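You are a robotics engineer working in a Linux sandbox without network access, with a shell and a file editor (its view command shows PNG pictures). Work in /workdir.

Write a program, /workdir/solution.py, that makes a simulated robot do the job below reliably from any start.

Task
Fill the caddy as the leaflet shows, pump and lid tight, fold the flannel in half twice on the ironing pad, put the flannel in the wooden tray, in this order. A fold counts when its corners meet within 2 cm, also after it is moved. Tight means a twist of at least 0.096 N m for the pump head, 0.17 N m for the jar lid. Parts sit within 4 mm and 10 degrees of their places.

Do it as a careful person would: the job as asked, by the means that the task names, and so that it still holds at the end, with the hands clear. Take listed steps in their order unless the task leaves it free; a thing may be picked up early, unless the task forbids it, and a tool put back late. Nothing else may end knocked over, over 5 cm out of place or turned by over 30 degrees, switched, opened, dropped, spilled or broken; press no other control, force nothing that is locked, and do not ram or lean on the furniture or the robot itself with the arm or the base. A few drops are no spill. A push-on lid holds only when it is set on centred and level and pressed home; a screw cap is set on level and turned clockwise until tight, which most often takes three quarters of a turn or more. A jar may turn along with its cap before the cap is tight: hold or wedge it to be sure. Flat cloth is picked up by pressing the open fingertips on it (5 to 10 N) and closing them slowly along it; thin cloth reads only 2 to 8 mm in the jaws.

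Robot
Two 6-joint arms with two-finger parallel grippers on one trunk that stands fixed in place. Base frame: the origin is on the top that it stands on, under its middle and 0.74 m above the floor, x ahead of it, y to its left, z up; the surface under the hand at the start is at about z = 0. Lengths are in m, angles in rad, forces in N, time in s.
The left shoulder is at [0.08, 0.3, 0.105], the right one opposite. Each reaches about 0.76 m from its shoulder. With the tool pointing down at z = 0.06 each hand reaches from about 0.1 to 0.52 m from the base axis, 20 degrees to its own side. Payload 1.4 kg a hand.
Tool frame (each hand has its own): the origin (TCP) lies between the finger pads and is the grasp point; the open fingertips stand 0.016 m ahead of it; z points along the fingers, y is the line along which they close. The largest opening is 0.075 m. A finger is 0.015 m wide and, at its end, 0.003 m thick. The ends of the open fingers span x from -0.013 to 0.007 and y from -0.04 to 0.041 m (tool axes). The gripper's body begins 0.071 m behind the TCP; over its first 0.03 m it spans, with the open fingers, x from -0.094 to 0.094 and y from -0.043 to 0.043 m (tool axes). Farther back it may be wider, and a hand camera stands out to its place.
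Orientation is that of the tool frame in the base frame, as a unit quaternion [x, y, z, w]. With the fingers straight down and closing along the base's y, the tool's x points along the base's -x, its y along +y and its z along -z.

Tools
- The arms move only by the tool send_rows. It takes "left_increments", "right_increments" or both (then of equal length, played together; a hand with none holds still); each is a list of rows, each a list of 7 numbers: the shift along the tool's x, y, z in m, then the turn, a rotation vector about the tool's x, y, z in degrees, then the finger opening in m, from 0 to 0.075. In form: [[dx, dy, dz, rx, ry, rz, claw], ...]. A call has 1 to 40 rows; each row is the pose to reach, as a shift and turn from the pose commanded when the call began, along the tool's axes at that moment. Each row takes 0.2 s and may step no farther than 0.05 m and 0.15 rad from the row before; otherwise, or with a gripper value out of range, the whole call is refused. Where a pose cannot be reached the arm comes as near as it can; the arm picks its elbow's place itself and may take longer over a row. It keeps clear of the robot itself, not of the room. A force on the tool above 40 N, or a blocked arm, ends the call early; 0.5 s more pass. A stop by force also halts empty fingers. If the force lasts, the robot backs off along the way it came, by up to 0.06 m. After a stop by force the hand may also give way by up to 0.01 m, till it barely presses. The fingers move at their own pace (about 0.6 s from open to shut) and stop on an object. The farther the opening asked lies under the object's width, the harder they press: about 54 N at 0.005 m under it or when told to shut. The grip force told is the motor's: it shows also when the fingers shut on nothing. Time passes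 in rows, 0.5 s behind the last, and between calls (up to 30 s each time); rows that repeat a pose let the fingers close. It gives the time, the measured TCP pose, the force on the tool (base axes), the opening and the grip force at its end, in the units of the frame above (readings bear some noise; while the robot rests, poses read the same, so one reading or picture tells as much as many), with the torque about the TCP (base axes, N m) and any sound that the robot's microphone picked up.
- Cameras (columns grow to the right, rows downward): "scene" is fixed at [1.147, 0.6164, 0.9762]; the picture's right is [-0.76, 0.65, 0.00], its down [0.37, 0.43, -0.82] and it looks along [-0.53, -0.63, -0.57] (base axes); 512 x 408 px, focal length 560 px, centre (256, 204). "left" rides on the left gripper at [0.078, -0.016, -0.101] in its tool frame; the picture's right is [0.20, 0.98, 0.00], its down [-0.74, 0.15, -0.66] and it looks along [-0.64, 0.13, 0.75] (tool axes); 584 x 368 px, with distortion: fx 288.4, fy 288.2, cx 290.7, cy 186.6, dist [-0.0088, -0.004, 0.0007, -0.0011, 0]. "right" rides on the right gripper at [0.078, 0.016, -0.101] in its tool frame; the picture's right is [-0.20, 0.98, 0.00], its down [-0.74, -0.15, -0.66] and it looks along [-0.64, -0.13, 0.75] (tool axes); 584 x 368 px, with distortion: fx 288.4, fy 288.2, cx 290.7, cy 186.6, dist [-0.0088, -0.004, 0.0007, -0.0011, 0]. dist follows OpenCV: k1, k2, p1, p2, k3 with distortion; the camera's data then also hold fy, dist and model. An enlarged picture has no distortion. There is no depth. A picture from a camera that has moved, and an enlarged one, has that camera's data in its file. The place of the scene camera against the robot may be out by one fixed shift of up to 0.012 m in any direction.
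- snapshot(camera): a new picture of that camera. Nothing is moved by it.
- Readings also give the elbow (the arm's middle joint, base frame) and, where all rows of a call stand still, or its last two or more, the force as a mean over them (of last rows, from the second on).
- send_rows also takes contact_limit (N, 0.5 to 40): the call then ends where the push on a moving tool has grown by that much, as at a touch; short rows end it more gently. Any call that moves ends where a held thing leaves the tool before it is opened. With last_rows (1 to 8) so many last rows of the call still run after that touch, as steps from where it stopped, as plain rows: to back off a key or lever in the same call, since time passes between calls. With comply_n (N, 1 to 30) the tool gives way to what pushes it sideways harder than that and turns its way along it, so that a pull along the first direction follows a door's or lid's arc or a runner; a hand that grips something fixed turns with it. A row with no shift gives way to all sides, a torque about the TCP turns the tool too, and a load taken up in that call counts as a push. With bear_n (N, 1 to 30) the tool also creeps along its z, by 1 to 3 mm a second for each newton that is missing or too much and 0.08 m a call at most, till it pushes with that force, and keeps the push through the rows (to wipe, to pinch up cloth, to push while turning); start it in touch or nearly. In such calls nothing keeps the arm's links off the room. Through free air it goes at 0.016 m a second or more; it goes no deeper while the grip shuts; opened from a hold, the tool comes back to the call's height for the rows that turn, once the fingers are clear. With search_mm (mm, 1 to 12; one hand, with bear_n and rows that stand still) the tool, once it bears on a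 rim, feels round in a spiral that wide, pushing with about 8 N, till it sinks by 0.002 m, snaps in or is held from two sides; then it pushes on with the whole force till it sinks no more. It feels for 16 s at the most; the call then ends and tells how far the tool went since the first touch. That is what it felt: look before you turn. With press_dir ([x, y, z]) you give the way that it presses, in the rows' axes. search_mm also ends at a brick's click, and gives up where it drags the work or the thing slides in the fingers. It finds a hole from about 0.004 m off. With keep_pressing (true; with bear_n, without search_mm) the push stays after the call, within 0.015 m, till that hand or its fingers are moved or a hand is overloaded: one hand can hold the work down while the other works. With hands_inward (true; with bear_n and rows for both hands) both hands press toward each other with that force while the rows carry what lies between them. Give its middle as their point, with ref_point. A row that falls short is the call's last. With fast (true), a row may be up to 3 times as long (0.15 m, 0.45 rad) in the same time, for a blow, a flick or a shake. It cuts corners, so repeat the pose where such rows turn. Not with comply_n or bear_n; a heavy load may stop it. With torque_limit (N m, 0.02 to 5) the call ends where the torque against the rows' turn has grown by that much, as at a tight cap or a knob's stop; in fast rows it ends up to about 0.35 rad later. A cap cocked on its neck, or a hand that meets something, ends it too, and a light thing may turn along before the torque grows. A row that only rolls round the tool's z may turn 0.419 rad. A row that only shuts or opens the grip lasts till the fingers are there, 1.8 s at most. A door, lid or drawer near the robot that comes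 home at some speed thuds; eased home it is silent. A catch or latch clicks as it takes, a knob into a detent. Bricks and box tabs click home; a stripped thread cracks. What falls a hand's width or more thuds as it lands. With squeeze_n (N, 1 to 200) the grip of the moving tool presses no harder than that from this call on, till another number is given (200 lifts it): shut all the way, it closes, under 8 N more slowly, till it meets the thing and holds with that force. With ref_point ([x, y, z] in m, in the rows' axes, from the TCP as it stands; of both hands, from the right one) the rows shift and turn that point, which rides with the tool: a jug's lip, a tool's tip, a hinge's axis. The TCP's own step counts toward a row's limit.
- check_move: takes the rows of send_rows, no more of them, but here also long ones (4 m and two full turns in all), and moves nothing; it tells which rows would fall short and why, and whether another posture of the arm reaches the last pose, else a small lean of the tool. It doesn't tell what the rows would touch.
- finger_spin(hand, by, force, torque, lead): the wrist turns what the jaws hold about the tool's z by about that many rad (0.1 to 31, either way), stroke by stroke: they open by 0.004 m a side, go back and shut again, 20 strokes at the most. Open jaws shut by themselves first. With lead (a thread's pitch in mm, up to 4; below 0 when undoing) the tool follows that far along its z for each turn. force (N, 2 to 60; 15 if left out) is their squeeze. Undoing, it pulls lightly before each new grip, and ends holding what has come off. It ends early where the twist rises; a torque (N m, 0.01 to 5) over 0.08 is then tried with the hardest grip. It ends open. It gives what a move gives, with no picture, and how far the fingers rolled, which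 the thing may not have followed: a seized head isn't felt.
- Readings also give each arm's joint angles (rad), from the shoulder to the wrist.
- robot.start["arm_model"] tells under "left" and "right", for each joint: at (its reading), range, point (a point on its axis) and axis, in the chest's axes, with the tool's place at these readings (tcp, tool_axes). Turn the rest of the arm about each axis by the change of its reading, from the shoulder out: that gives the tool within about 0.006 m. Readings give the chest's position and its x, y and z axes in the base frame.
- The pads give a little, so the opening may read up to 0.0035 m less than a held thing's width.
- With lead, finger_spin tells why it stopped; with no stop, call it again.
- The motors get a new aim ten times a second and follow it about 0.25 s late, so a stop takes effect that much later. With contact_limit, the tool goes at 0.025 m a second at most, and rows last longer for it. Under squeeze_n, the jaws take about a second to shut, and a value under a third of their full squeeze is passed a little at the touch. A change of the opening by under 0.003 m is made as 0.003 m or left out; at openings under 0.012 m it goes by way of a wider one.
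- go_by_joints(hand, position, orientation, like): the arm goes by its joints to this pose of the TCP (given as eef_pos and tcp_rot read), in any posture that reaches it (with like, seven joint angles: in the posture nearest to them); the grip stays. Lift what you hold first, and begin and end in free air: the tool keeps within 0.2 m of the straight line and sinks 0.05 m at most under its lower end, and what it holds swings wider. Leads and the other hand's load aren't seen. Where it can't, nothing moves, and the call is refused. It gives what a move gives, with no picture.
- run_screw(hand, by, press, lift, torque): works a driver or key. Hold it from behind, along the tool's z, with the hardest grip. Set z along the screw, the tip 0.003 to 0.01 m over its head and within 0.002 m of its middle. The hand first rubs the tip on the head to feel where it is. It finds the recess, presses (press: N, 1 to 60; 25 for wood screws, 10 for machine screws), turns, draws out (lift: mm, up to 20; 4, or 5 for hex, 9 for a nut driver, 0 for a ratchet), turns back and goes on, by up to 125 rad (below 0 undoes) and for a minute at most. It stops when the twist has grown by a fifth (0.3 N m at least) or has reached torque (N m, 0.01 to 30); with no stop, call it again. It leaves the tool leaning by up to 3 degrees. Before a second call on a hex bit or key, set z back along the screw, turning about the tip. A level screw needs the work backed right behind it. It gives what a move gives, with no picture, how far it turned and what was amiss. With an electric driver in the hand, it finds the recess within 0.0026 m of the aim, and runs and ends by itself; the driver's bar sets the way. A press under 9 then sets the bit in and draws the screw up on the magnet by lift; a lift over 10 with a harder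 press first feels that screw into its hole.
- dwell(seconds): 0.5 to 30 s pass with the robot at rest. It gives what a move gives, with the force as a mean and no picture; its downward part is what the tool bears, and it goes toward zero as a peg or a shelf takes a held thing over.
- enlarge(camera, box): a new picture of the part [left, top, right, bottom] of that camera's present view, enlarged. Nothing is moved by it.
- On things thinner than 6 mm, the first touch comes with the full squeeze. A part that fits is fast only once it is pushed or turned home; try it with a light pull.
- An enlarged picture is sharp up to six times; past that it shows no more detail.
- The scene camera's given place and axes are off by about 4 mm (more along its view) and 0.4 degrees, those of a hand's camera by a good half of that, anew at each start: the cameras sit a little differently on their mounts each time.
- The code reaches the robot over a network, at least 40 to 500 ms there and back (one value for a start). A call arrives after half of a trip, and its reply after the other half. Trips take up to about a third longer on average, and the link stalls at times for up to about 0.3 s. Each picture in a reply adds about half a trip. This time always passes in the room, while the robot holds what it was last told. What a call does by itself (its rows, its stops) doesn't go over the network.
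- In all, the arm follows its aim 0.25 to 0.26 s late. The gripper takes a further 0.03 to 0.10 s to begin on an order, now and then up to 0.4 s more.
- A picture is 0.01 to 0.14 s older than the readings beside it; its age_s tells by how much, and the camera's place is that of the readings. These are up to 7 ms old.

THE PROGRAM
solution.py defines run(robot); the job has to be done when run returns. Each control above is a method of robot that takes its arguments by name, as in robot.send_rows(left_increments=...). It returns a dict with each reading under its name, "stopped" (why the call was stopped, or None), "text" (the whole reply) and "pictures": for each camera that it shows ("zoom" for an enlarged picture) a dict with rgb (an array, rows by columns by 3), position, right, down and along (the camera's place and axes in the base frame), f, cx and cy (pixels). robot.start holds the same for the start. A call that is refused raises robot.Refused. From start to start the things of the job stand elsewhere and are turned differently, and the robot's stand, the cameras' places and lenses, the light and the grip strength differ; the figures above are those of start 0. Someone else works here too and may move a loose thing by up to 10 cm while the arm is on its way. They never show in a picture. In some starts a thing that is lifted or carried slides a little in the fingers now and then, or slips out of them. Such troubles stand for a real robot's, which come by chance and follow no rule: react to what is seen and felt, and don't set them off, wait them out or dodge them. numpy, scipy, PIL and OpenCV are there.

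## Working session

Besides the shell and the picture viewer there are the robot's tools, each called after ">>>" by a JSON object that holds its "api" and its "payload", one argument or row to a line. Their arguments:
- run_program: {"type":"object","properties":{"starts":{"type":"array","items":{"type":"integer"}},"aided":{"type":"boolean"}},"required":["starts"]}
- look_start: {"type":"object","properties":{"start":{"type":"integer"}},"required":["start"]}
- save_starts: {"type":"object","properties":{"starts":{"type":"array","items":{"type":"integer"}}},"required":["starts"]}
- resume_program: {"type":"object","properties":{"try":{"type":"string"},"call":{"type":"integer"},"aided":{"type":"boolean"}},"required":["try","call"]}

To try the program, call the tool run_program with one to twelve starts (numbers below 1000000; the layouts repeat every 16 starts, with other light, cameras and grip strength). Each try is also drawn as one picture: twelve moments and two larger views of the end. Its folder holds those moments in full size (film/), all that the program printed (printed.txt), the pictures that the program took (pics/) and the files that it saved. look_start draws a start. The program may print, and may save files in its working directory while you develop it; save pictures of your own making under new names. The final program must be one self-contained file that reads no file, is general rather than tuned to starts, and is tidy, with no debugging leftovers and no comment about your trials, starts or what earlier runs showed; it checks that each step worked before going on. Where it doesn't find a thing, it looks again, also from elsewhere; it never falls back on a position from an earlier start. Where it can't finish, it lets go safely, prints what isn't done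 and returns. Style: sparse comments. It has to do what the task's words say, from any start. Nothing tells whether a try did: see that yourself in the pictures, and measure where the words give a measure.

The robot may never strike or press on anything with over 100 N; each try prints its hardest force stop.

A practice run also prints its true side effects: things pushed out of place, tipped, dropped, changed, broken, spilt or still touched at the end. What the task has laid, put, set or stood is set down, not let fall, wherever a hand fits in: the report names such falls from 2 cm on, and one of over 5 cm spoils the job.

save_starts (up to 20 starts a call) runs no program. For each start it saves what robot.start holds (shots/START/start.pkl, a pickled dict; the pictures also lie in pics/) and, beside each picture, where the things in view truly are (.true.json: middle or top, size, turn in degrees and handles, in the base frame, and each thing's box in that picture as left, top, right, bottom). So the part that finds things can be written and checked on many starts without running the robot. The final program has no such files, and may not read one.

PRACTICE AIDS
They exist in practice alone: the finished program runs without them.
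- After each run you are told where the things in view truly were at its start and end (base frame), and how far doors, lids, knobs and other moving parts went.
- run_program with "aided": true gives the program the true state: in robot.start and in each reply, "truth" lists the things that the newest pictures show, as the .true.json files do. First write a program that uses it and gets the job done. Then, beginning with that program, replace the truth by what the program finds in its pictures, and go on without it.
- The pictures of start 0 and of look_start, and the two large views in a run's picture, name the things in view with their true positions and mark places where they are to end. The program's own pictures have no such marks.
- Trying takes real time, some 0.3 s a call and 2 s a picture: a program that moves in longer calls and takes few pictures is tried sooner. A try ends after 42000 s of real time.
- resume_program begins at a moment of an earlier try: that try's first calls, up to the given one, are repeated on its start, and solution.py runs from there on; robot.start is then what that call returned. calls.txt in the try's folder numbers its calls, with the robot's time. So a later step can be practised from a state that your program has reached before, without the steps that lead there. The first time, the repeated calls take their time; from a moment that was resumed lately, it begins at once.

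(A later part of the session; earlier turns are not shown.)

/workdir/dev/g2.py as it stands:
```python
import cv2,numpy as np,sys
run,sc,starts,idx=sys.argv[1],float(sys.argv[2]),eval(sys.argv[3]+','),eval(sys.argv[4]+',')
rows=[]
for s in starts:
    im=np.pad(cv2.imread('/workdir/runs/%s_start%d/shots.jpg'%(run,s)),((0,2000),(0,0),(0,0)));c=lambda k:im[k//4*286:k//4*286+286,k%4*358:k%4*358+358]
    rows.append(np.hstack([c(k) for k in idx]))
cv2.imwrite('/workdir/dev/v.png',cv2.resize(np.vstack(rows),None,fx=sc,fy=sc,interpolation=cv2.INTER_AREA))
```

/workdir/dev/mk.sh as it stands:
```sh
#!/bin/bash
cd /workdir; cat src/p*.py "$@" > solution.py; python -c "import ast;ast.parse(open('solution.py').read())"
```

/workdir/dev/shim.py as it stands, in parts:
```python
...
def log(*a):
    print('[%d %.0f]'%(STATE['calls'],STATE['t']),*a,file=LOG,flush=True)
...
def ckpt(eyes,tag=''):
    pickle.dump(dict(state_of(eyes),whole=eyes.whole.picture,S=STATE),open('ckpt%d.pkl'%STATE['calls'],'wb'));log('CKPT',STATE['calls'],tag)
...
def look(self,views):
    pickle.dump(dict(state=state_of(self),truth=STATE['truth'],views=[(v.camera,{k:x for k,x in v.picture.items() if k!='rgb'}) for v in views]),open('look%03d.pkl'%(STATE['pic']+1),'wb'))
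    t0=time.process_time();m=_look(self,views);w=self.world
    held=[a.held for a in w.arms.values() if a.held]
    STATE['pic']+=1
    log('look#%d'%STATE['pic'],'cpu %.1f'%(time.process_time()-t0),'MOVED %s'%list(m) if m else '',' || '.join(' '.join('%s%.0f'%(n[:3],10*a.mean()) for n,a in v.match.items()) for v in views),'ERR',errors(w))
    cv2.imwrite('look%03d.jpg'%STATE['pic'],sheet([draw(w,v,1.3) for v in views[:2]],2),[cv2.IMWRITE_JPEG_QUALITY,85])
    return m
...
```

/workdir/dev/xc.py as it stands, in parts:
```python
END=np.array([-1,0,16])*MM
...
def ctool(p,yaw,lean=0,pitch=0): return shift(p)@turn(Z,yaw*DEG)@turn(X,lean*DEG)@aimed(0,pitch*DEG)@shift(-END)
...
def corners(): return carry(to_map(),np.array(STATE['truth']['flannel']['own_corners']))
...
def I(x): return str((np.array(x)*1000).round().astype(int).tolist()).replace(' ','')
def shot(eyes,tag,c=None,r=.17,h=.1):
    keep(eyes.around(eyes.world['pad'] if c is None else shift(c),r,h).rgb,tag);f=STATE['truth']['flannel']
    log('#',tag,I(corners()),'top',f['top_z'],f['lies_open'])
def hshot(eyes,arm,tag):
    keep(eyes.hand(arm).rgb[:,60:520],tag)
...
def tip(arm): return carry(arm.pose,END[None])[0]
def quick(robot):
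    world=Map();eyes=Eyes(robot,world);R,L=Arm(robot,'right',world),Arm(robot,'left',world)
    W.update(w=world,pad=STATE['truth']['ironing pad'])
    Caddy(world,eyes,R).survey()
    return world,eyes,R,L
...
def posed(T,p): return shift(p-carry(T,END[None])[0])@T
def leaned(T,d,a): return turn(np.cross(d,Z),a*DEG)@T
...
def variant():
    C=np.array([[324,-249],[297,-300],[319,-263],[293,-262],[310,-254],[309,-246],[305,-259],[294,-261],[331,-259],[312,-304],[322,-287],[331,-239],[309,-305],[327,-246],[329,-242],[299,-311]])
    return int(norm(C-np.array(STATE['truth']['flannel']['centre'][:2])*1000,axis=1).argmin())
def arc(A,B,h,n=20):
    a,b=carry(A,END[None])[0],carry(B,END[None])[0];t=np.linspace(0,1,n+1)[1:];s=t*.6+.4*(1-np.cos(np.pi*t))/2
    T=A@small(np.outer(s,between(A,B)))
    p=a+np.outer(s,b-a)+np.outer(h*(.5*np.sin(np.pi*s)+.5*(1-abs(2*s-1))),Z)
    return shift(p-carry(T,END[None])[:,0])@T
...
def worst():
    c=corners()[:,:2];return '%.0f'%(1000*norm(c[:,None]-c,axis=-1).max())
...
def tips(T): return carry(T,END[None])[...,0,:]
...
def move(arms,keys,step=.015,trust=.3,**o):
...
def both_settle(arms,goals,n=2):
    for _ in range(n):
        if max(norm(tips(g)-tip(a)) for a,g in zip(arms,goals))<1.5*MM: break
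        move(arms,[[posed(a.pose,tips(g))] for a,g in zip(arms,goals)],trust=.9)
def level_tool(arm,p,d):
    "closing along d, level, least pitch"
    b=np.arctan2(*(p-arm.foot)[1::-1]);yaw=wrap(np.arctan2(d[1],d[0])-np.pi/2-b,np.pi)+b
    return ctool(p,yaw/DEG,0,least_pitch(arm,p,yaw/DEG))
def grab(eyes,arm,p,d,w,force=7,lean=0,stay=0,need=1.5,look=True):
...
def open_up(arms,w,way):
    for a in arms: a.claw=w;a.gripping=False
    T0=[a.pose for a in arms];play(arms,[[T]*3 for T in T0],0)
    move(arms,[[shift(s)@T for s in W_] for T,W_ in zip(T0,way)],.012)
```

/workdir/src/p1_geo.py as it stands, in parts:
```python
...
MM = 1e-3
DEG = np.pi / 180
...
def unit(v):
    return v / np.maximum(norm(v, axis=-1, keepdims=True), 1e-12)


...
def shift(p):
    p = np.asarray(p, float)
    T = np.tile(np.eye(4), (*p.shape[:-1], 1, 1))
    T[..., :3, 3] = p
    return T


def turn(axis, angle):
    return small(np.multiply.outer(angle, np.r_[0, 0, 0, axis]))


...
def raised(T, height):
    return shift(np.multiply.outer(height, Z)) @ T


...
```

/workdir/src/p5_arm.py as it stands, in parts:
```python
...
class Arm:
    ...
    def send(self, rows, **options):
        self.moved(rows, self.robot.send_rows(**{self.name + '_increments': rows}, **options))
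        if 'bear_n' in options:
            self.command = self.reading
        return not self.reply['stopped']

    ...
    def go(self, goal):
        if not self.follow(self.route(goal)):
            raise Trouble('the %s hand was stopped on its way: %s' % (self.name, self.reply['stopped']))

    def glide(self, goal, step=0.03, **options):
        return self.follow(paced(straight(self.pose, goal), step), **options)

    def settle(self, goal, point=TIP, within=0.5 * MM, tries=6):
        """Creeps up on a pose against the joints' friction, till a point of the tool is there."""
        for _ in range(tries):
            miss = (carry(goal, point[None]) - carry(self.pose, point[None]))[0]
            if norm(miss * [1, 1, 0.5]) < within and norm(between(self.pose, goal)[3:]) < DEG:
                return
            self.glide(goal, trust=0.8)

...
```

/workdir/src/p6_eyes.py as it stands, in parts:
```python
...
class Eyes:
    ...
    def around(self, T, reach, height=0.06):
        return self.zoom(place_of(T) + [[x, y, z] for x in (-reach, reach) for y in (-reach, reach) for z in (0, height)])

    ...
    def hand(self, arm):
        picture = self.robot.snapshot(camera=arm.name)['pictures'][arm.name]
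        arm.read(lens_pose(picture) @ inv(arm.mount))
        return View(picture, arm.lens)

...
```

View /workdir/dev/v.png

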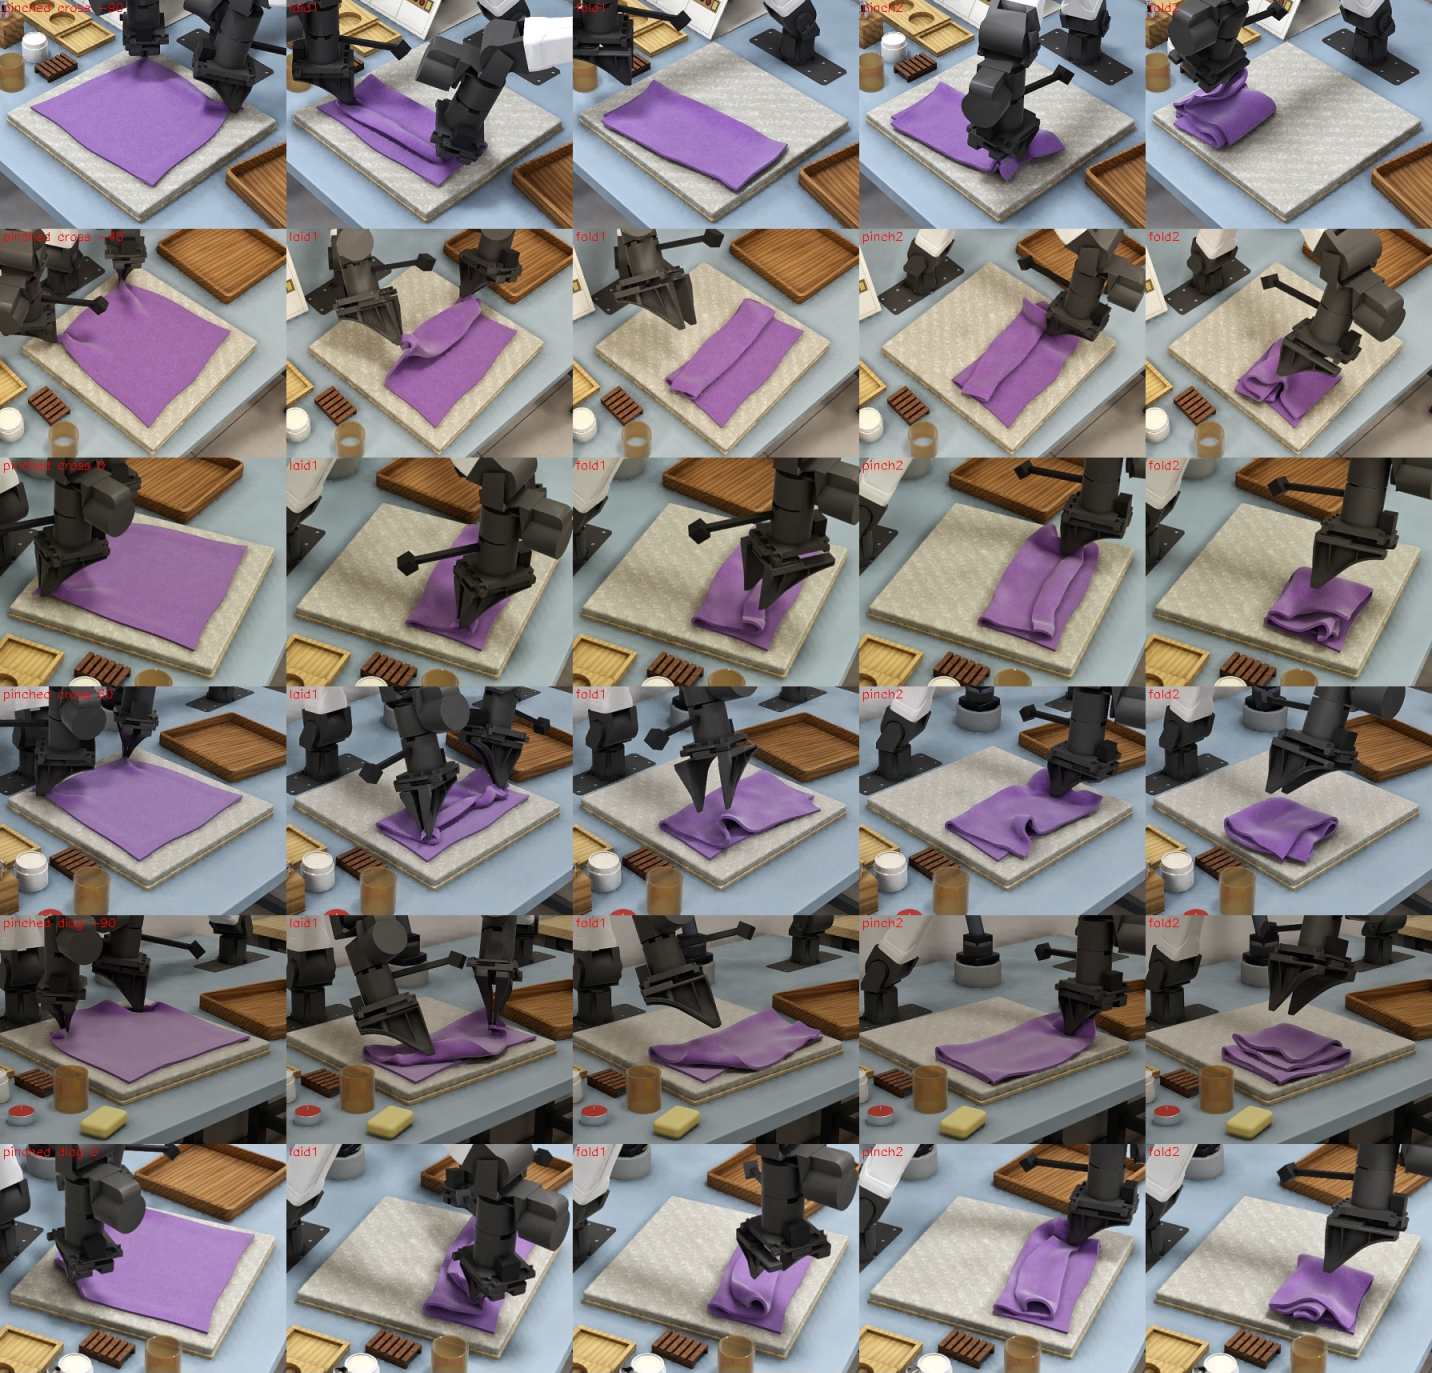

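```bash
cd /workdir; grep -vE "^\[[0-9 ]+\] (look|<|>|CKPT)" runs/019_start6/log.txt | cut -c1-250 | head -48; python dev/g2.py 019 1.0 0,6 0,1,2,3
```

```text
[3 12]    send_rows 15 {} r p[ 315.6 -293.5  177.4] F[ 1.7 -0.8  0.9] M[-0.01  0.02 -0.02] w75.0 g0  
[8 19]    send_rows 20 {} r p[ 188.6 -394.7   86.8] F[3.2 1.7 1.4] M[-0.02  0.06 -0.02] w66.0 g0  
[11 22]    send_rows 7 {} r p[ 188.9 -395.9   53.6] F[-1.2  0.1  0.2] M[ 0.01  0.02 -0.03] w66.0 g0  
[12 22]    send_rows 1 {} r p[ 187.5 -396.3   51.5] F[1.1 0.6 0.5] M[ 0.    0.05 -0.03] w66.0 g0  
[13 23]    send_rows 1 {} r p[ 187.9 -396.3   50.7] F[-0.8 -0.1 -0.3] M[0.   0.04 0.  ] w66.0 g0  
[14 25]    send_rows 8 {'bear_n': 6, 'press_dir': [0.0, 0.09, 1.0], 'squeeze_n': 40} r p[ 188.5 -396.9   46.2] F[ 0.4 -0.4  7.4] M[0.32 0.21 0.01] w66.0 g0  
[15 35]    send_rows 9 {'bear_n': 6, 'press_dir': [-0.0, 0.09, 1.0]} r p[ 177.8 -389.3   45.1] F[-0.3  2.4  8.8] M[ 0.21  0.12 -0.03] w4.2 g35  
[15 35] @ right at [0,-1,1] drift [-11,8,0] w 4.2
[16 40]    send_rows 21 {} l p[ 171.5 -157.2   85.1] F[ 1.5 -7.   1.4] M[ 0.09 -0.01  0.03] w66.0 g0  
[19 43]    send_rows 6 {} l p[ 169.4 -169.7   56.9] F[ 1.5 -2.6  0.3] M[0.06 0.   0.05] w66.0 g0  
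[20 44]    send_rows 1 {} l p[ 168.8 -169.8   57.1] F[-0.7  2.7 -1.1] M[-0.02 -0.04  0.05] w66.0 g0  
[21 45]    send_rows 1 {} l p[ 168.5 -170.7   59. ] F[ 0.2 -1.4  1. ] M[0.01 0.01 0.03] w66.0 g0  
[22 47]    send_rows 8 {'bear_n': 6, 'press_dir': [0.21, 0.08, 0.98], 'squeeze_n': 40} l p[ 168.3 -171.2   54.2] F[ 1.3 -3.3  5.8] M[ 0.18 -0.1   0.02] w66.0 g0  
[23 51]    send_rows 9 {'bear_n': 6, 'press_dir': [0.22, 0.09, 0.97]} l p[ 171.4 -170.7   53. ] F[-0.1  0.7  6.6] M[ 0.09 -0.05  0.02] w4.2 g37  
[23 51] @ left at [0,-1,1] drift [3,1,-1] w 4.2
[24 51] # pinched cross -90 [[426,-407,26],[417,-124,26],[163,-145,32],[157,-393,31]] top 0.04 0.88
[24 51] @ held [28,40] 31
[25 52]    send_rows 2 {} l p[ 177.  -172.5   55.4] F[-2.2  7.3 -1.1] M[-0.07 -0.05  0.08] w4.2 g37 r p[ 197.4 -389.3   58.9] F[-1.5 -1.1 -1.1] M[ 0.04  0.02 -0.01] w4.0 g34  
[26 57]    send_rows 22 {} l p[ 366.6 -183.1   70.2] F[ 1.1 -2.   2. ] M[ 0.08 -0.01 -0.06] w4.2 g37 r p[ 393.1 -368.1   59.2] F[ 1.5 -0.3  1.3] M[-0.01  0.05  0.1 ] w4.0 g35  
[27 58]    send_rows 1 {} l p[ 366.3 -182.1   68.5] F[-0.1 -1.3  3.2] M[ 0.11  0.03 -0.03] w4.2 g37 r p[ 394.6 -367.1   55.9] F[-0.5  0.7  0.2] M[0.01 0.05 0.11] w4.0 g35  
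[28 58]    send_rows 1 {} l p[ 365.6 -181.    68.6] F[ 5.7 -9.2  3.4] M[ 0.05  0.02 -0.16] w4.2 g36 r p[ 395.1 -367.6   52.8] F[ 1.8 -1.   1.8] M[0.04 0.07 0.09] w4.0 g35  
[28 58] @ tips [[2,-1,-1],[0,-4,2]] [4,4]
[29 58] # laid1 [[426,-407,26],[418,-124,27],[351,-187,51],[375,-346,45]] top 0.056 0.45
[31 60]    send_rows 3 {} l p[ 369.3 -183.7   69.9] F[ 1.4 -3.2  2.5] M[ 0.03  0.   -0.02] w45.2 g0 r p[ 394.5 -369.2   51.9] F[-1.   0.1  0.9] M[0.   0.03 0.01] w45.2 g0  
[32 62]    send_rows 6 {} l p[ 372.7 -167.9  125.5] F[-5.4  5.3 -2.5] M[-0.11  0.01  0.01] w45.4 g0 r p[ 400.8 -373.   105.4] F[-4.5  1.5 -2.3] M[-0.02 -0.07 -0.06] w45.2 g0  
[33 66]    send_rows 20 {} l p[261.8 295.5 140.9] F[ 2.5 -1.3  1.1] M[0.   0.01 0.09] w45.4 g0  
[34 66] # fold1 [[434,-399,26],[417,-123,25],[430,-119,30],[456,-390,29]] top 0.042 0.53
[34 66] @ FOLD1 [[22,9,3],[13,5,5]]
[35 69]    send_rows 9 {} r p[ 412.5 -358.    88.3] F[-0.4  0.4  1.1] M[-0.01  0.01  0.  ] w0.0 g45  
[36 70]    send_rows 6 {} r p[ 413.1 -355.7   57.4] F[ 0.4 -0.2  0.6] M[-0.06  0.04 -0.02] w0.0 g46  
[37 72]    send_rows 6 {'bear_n': 5, 'press_dir': [0.08, 0.05, 1.0]} r p[ 412.8 -355.2   45.7] F[0.3 0.1 3.4] M[ 0.03  0.04 -0.06] w0.0 g45  
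[38 74]    send_rows 6 {'bear_n': 5, 'press_dir': [0.09, 0.05, 1.0]} r p[ 414.6 -354.9   42.7] F[-2.6 -0.9  7. ] M[ 0.05  0.08 -0.02] w0.0 g45  
[39 76]    send_rows 6 {} r p[ 429.3 -356.2   66.5] F[-0.6  0.2 -0.4] M[-0.02 -0.04  0.01] w0.0 g45  
[40 76] # nudge [[436,-399,26],[417,-123,25],[430,-119,30],[459,-390,29]] top 0.042 0.53
[40 76] @ NUDGE f5 z27 [1,0] top [3,0] under [2,0] now [[23,9,3],[13,5,5]]
[41 77]    send_rows 2 {} r p[ 416.3 -352.9   82.1] F[5.3 0.  0.5] M[ 0.01  0.07 -0.03] w0.0 g46  
[42 78]    send_rows 6 {} r p[ 413.9 -354.4   59.8] F[2.9 0.3 1.7] M[-0.01  0.07 -0.06] w0.0 g45  
[43 80]    send_rows 6 {'bear_n': 5, 'press_dir': [0.08, 0.05, 1.0]} r p[ 414.8 -354.1   46.1] F[ 1.1 -0.2  3.3] M[0.   0.07 0.01] w0.0 g46  
[44 82]    send_rows 6 {'bear_n': 5, 'press_dir': [0.09, 0.04, 0.99]} r p[ 414.4 -357.9   44.7] F[-0.3  3.9  5.1] M[ 0.    0.03 -0.04] w0.0 g45  
[45 84]    send_rows 6 {} r p[ 413.1 -365.2   69.9] F[ 0.3  0.1 -0.5] M[ 0.07 -0.03 -0.02] w0.0 g46  
[46 84] # nudge [[435,-401,26],[417,-123,25],[430,-119,30],[458,-392,29]] top 0.042 0.53
[46 84] @ NUDGE f5 z28 [0,-3] top [-1,-2] under [-1,-2] now [[23,9,3],[13,5,5]]
[47 86]    send_rows 8 {} r p[ 390.1 -156.2   79.3] F[ 1.9 -0.1 -0.4] M[ 0.   -0.02  0.06] w0.0 g46  
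[48 88]    send_rows 5 {} r p[ 393.7 -152.4   62.6] F[-1.6 -1.2  1.1] M[-0.03  0.03  0.05] w0.0 g45  
[49 89]    send_rows 6 {'bear_n': 5, 'press_dir': [0.09, -0.01, 1.0]} r p[ 393.8 -152.2   46.8] F[0.3 0.  2.8] M[-0.01  0.01  0.01] w0.0 g45  
[50 91]    send_rows 6 {'bear_n': 5, 'press_dir': [0.1, -0.0, 0.99]} r p[ 391.7 -151.1   45.8] F[ 2.5 -1.3  6.1] M[0.   0.04 0.02] w0.0 g45  
[51 93]    send_rows 6 {} r p[ 380.4 -154.9   71.4] F[-1.7 -1.9 -0.6] M[-0.02 -0.04  0.01] w0.0 g45  
[52 93] # nudge [[435,-401,26],[416,-123,25],[426,-118,31],[458,-392,29]] top 0.042 0.53
```

View /workdir/dev/v.png

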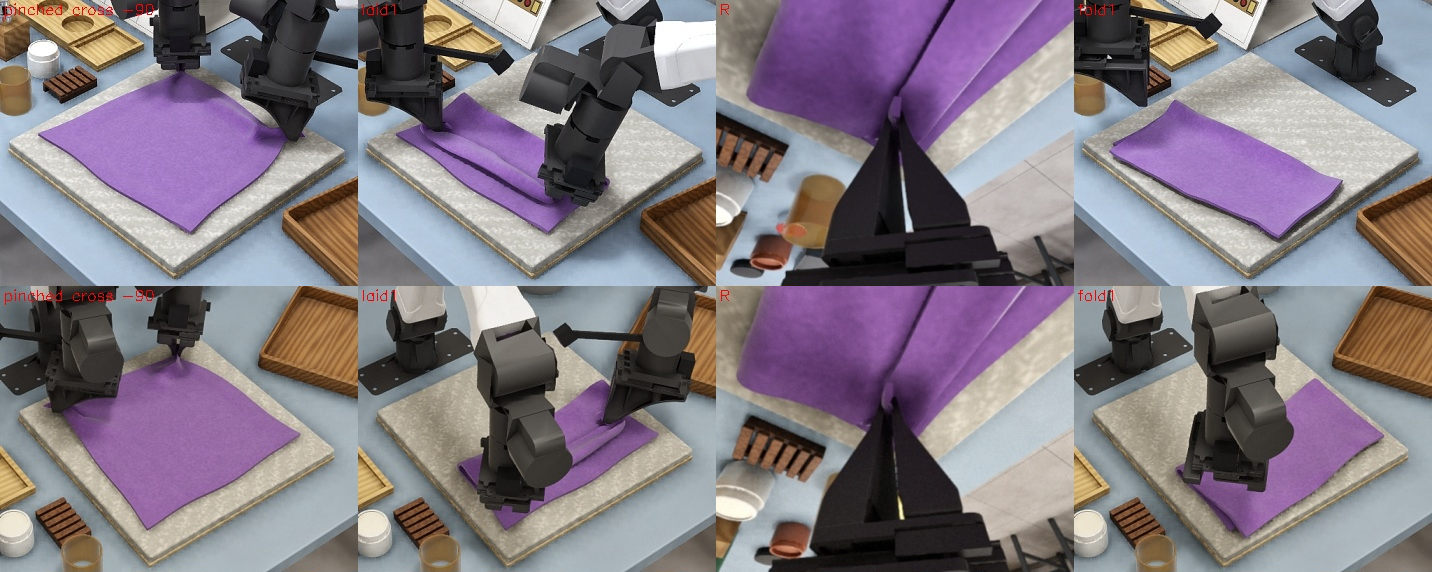

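```bash
cd /workdir; sed -n '/def carry_off/,$p' dev/x4.py; python dev/g2.py 019 1.0 0,4,6 6,7,8; grep -A12 "pinch2" runs/019_start0/log.txt | cut -c1-200
```

```text
def carry_off(eyes,R,u,v,kind,depth,w=.075,high=.025):
    world=eyes.world;c=corners();k=c.mean(0);k[2]=.03
    d=unit(v+u);e=unit(u-v)
    if kind=='cross': pinch(eyes,R,k+depth*d+.008*Z,e,w,8);shot(eyes,'pinch3')
    else:
        k=k+d*min((c-k)@d);e=d;pinch(eyes,R,k+(w/2-depth)*d+.008*Z,d,w,10,8,stay=1);shot(eyes,'pinch3')
    log('@ pinched',spreadof(u))
    T=R.pose;p=tip(R);mid=c.mean(0)+.08*u+.08*v;A=(R,);lift(A,.04)
    tray=place_of(world['tray']);spin=turn(Z,wrap(yaw_of(world['tray'])-np.arctan2(v[1],v[0])-10*DEG,np.pi/2)+10*DEG);f=spin[:3,:3]@d
    q=tray*[1,1,0]+spin[:3,:3]@((p-mid)*[1,1,0])+.015*f;B=spin@ctool(p,yaw_for(R,p,e))
    through(A,[[posed(T,p*[1,1,0]+.04*d+.16*Z),posed(B,q+.085*f+.16*Z)]],.025);shot(eyes,'over',tray,.14,.1)
    through(A,[[posed(B,q+.06*f+.10*Z),posed(B,q+.025*f+.05*Z),posed(B,q+high*Z)]],.012);shot(eyes,'in',tray,.12,.03);log('@ in',spreadof(spin[:3,:3]@u))
    letgo(A,0*f,.06,0,.02);shot(eyes,'tray',tray,.12,.03);log('@ TRAY',spreadof(spin[:3,:3]@u),worst())
def experiment(robot):
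    world,eyes,R,L=quick(robot);V=variant()
    fold1(eyes,R,L,*[(-30,.03,.012,.025),(-30,.03,.035,.012),(0,.04,.05,.008),(-45,.025,.03,.025)][V%4])
    u,v=fold2(eyes,R,.055,lean=(20,-20)[V//2%2])
    carry_off(eyes,R,u,v,*[('cross',.024),('cross',.032),('diag',.004,.06)][V%3])
[60 118] # pinch2 [[462,-359,26],[418,-113,25],[425,-109,31],[480,-336,36]] top 0.06 0.48
[60 118] @ held [54,-53]
[61 120]    send_rows 3 {} r p[ 385.5 -169.5   53.2] F[-0.3  2.   2.3] M[ 0.07 -0.02  0.  ] w10.1 g30  
[62 124]    send_rows 14 {} r p[ 406.8 -314.2   65.5] F[-3.1  1.9  3.3] M[0.22 0.01 0.04] w10.1 g30  
[63 125]    send_rows 1 {} r p[ 407.  -314.4   63.2] F[1.6 3.6 9.6] M[0.27 0.05 0.02] w10.1 g31  
[64 126]    send_rows 1 {} r p[ 407.  -314.4   62.8] F[ 2.3  2.5 10.4] M[0.27 0.13 0.05] w10.1 g31  
[64 126] @ tip [1,-1,5] 10
[65 127]    send_rows 3 {} r p[ 407.6 -320.    60.3] F[0.5 1.6 6. ] M[ 0.13  0.   -0.08] w40.0 g0  
[66 129]    send_rows 7 {} r p[ 407.3 -330.9  118.8] F[-1.   0.1 -2.2] M[-0.03 -0.02  0.  ] w40.0 g0  
[67 129] # fold2 [[463,-364,26],[444,-333,77],[459,-347,61],[481,-345,30]] top 0.083 0.25
[67 129] @ FOLD2 [[21,16,4],[-1,17,35],[-14,34,51]] 39
[67 129] CKPT 67 
```

View /workdir/dev/v.png

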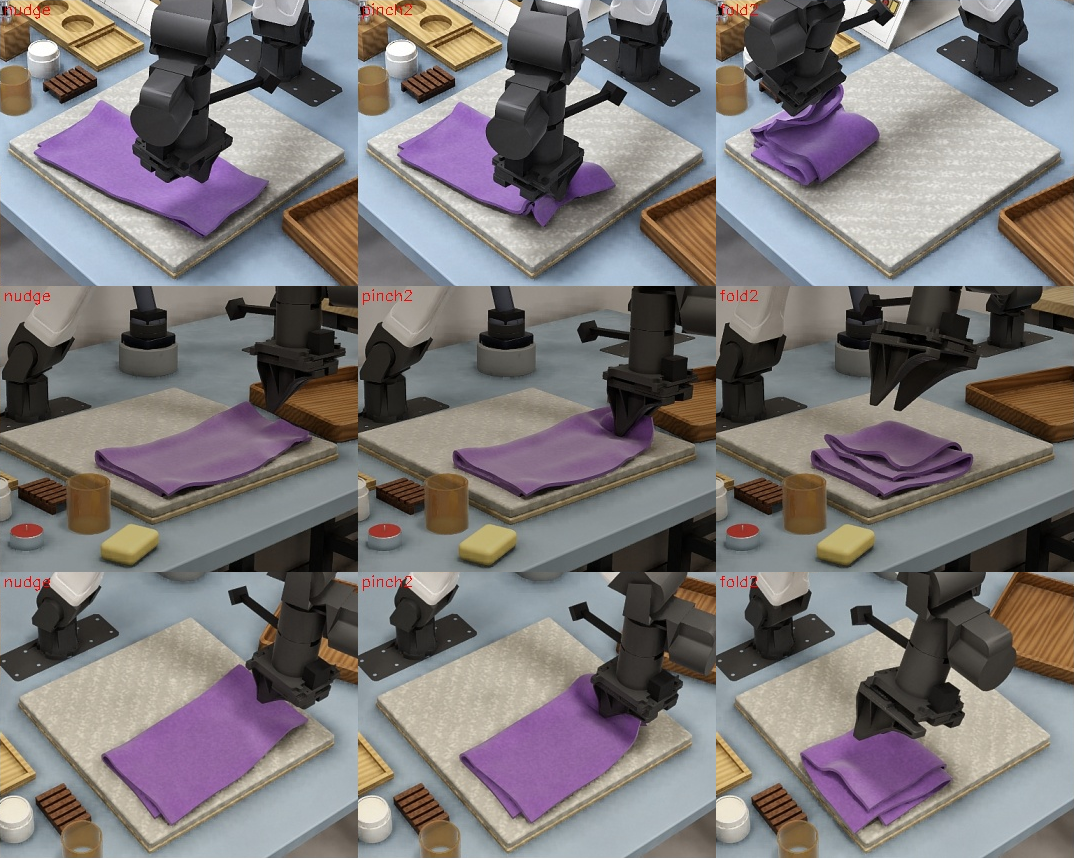

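```bash
cd /workdir; cat > dev/x6.py <<'EOF'
def rel1(u,v):
    c=corners();return I([[(c[i]-c[j])@u,(c[i]-c[j])@v,(c[i]-c[j])[2]] for i,j in((3,0),(2,1))])
def rel2(u,v):
    c=corners();return I([[(c[i]-c[0])@u,(c[i]-c[0])@v,(c[i]-c[0])[2]] for i in (3,2,1)])
def fold1(eyes,R,L,depth,high,rot=-90):
    c=corners();c[:,2]=.025
    u=unit(c[0]-c[3]+c[1]-c[2]);v=np.cross(Z,u);A=(R,L);S=(1,-1)
    for a,s,i in zip(A,S,(3,2)):
        c=corners();c[:,2]=.025;d=unit(u+s*v)
        grab(eyes,a,c[i]+depth*d,unit(u-s*v),2*depth+.014,6)
    shot(eyes,'pinched');c=corners();c[:,2]=.025+high
    u=unit(np.cross(c[1]-c[0],Z));v=np.cross(Z,u)
    h=[.282-(c[j]-tip(a))@u for a,j in zip(A,(0,1))];gap=(.282-(tip(L)-tip(R))@v)/2;log('@ held',I(h),I(gap))
    move(A,[[shift(.012*u+.02*Z+s*.003*v)@a.pose] for a,s in zip(A,S)],.012)
    for a in A: a.command=a.reading
    keys=[];goals=[]
    for a,s,j,hh in zip(A,S,(0,1),h):
        q=c[j]-(hh+(.030 if s>0 else .020)+.5*(high-.011))*u+(s*(gap+.010)-.009)*v;p=tip(a);T=a.pose;k=[]
        base=ctool(p,np.degrees(np.arctan2(-T[0,1],T[1,1])))
        for t,z,sl in ((.15,.045,.003),(.35,.085,.006),(.55,.09,.008),(.75,.058,.007),(.92,.018,.003),(1,0,0)):
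            e=p+t*(q-p)+s*sl*v;e[2]=max(q[2],.036+z);k.append(posed(turn(Z,s*rot*DEG*min(t/.9,1))@base,e))
        keys.append(k);goals.append(k[-1])
    move(A,keys,.018);both_settle(A,goals)
    log('@ tips',I([tip(a)-tips(g) for a,g in zip(A,goals)]));shot(eyes,'laid1')
    open_up(A,.045,[[.02*Z+.008*(u-s*v),.06*Z+.008*(u-s*v)] for s in S]);L.go(ctool([.25,.3,.12],0));shot(eyes,'fold1');ckpt(eyes)
    log('@ FOLD1',rel1(u,v))
def axes():
    c=corners();u=unit(np.cross(c[1]-c[0],Z));return u,np.cross(Z,u)
def fold2_edge(eyes,R,off=.055,w=.07,lean=20):
    c=corners();c[:,2]=.031;u,v=axes();a=c[1]
    grab(eyes,R,a-off*u-(w/2-.005)*v,-v,w,9,4,stay=1);shot(eyes,'pinch2 edge')
    c=corners();c[:,2]=.046;b=c[0]
    held=.282-(tip(R)-b)@v;log('@ EDGE held',I([held,(tip(R)-a)@u]));q=b-off*u+(held+.005)*v
    move((R,),[[shift(-.02*v+.025*Z)@R.pose]],.012);R.command=R.reading
    B=posed(leaned(level_tool(R,q,v),-v,lean),q)
    move((R,),[arc(R.pose,B,.07,6)]);both_settle((R,),[B]);log('@ tip',I(tip(R)-q),I(R.width));shot(eyes,'laid2')
    open_up((R,),.03,[[.025*Z-.02*v,.05*Z-.05*v,.08*Z-.05*v]]);shot(eyes,'fold2');log('@ FOLD2',rel2(u,v),worst());ckpt(eyes)
    return u,v
def fold2_cross(eyes,R,apex,depth=.026,rot=55):
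    c=corners();c[:,2]=.031;u,v=axes();d=-unit(u+v);a=(c[1]+c[2])/2
    grab(eyes,R,a+depth*d,unit(u-v),.07,7);shot(eyes,'pinch2 cross')
    c=corners();c[:,2]=.046;b=c[0];p=tip(R)
    held=.282-(p-b)@v;log('@ CROSS held',I([held,(p-b)@u]));q=b-.035*u+(held+.02)*v
    move((R,),[[shift(-.02*v+.025*Z)@R.pose]],.012);R.command=R.reading
    T=R.pose;B=posed(turn(Z,rot*DEG)@ctool(p,np.degrees(np.arctan2(-T[0,1],T[1,1]))),q)
    move((R,),[arc(R.pose,B,apex,6)]);both_settle((R,),[B]);log('@ tip',I(tip(R)-q),I(R.width));shot(eyes,'laid2')
    open_up((R,),.045,[[.02*Z+.008*(u-v),.07*Z+.012*(u-v)]]);shot(eyes,'fold2');log('@ FOLD2',rel2(u,v),worst());ckpt(eyes)
    return u,v
def regrip(eyes,R,u,v,z,depth=.026):
    c=corners();d=unit(v-u);e=unit(u+v);top=(c[1]+c[2])/2;low=(c[0]+c[3])/2
    p=top+depth*d;p[2]=z;T=level_tool(R,p,e);R.claw=.075;R.gripping=False
    R.go(raised(T,.05));eyes.look([eyes.hand(R),eyes.around(eyes.world['pad'],.19)])
    R.glide(raised(T,.004),8*MM);R.settle(T,END,.6*MM,3);a=tip(R);hshot(eyes,R,'hover')
    R.claw=0;R.gripping=True;R.send([[0]*6+[x] for x in (.06,.045,.03,.015,0,0,0)],squeeze_n=40)
    shot(eyes,'regrip');k=corners();B=np.array([u,v,Z])
    log('@ REGRIP z',I([z,a[2],tip(R)[2]]),'w %.1f'%(R.width*1000),'low moved',I([B@(k[i]-c[i]) for i in (0,3)]))
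    q=low+depth*d;q[2]=z+.004;G=posed(R.pose,q)
    move((R,),[[raised(R.pose,.012),raised(G,.008),G]],.008);both_settle((R,),[G])
    open_up((R,),.055,[[.03*Z,.07*Z]]);shot(eyes,'relaid');log('@ RELAID',rel2(u,v),worst());ckpt(eyes)
def jog(eyes,R,u,v,depth=.028):
    c=corners();d=unit(v-u);e=unit(u+v);p=c.mean(0)+depth*d;p[2]=.038
    grab(eyes,R,p,e,.075,8);shot(eyes,'pinch3');log('@ pinched',rel2(u,v))
    T=R.pose;p=tip(R)*[1,1,0];move((R,),[[shift(.03*Z+.005*d)@T]],.012);R.command=R.reading;q=p+.02*d
    move((R,),[[posed(T,p+.05*d+.12*Z),posed(T,q+.085*d+.175*Z)]],.02);shot(eyes,'hung')
    move((R,),[[posed(T,q+.06*d+.12*Z),posed(T,q+.025*d+.07*Z),posed(T,q+.04*Z)]],.012)
    open_up((R,),.06,[[.03*Z,.07*Z]]);shot(eyes,'jogged');log('@ JOGGED',rel2(u,v),worst());ckpt(eyes)
def experiment(robot):
    world,eyes,R,L=quick(robot);V=variant()
    fold1(eyes,R,L,(.026,.020)[V%2],(.011,.022)[V//2%2])
    u,v=fold2_edge(eyes,R) if V%3==0 else fold2_cross(eyes,R,(.06,.10)[V%3-1])
    regrip(eyes,R,u,v,(.032,.035)[V//6]);jog(eyes,R,u,v)
EOF
dev/mk.sh dev/devutil.py dev/shim.py dev/xc.py dev/x6.py
```

```text
(no output)
```

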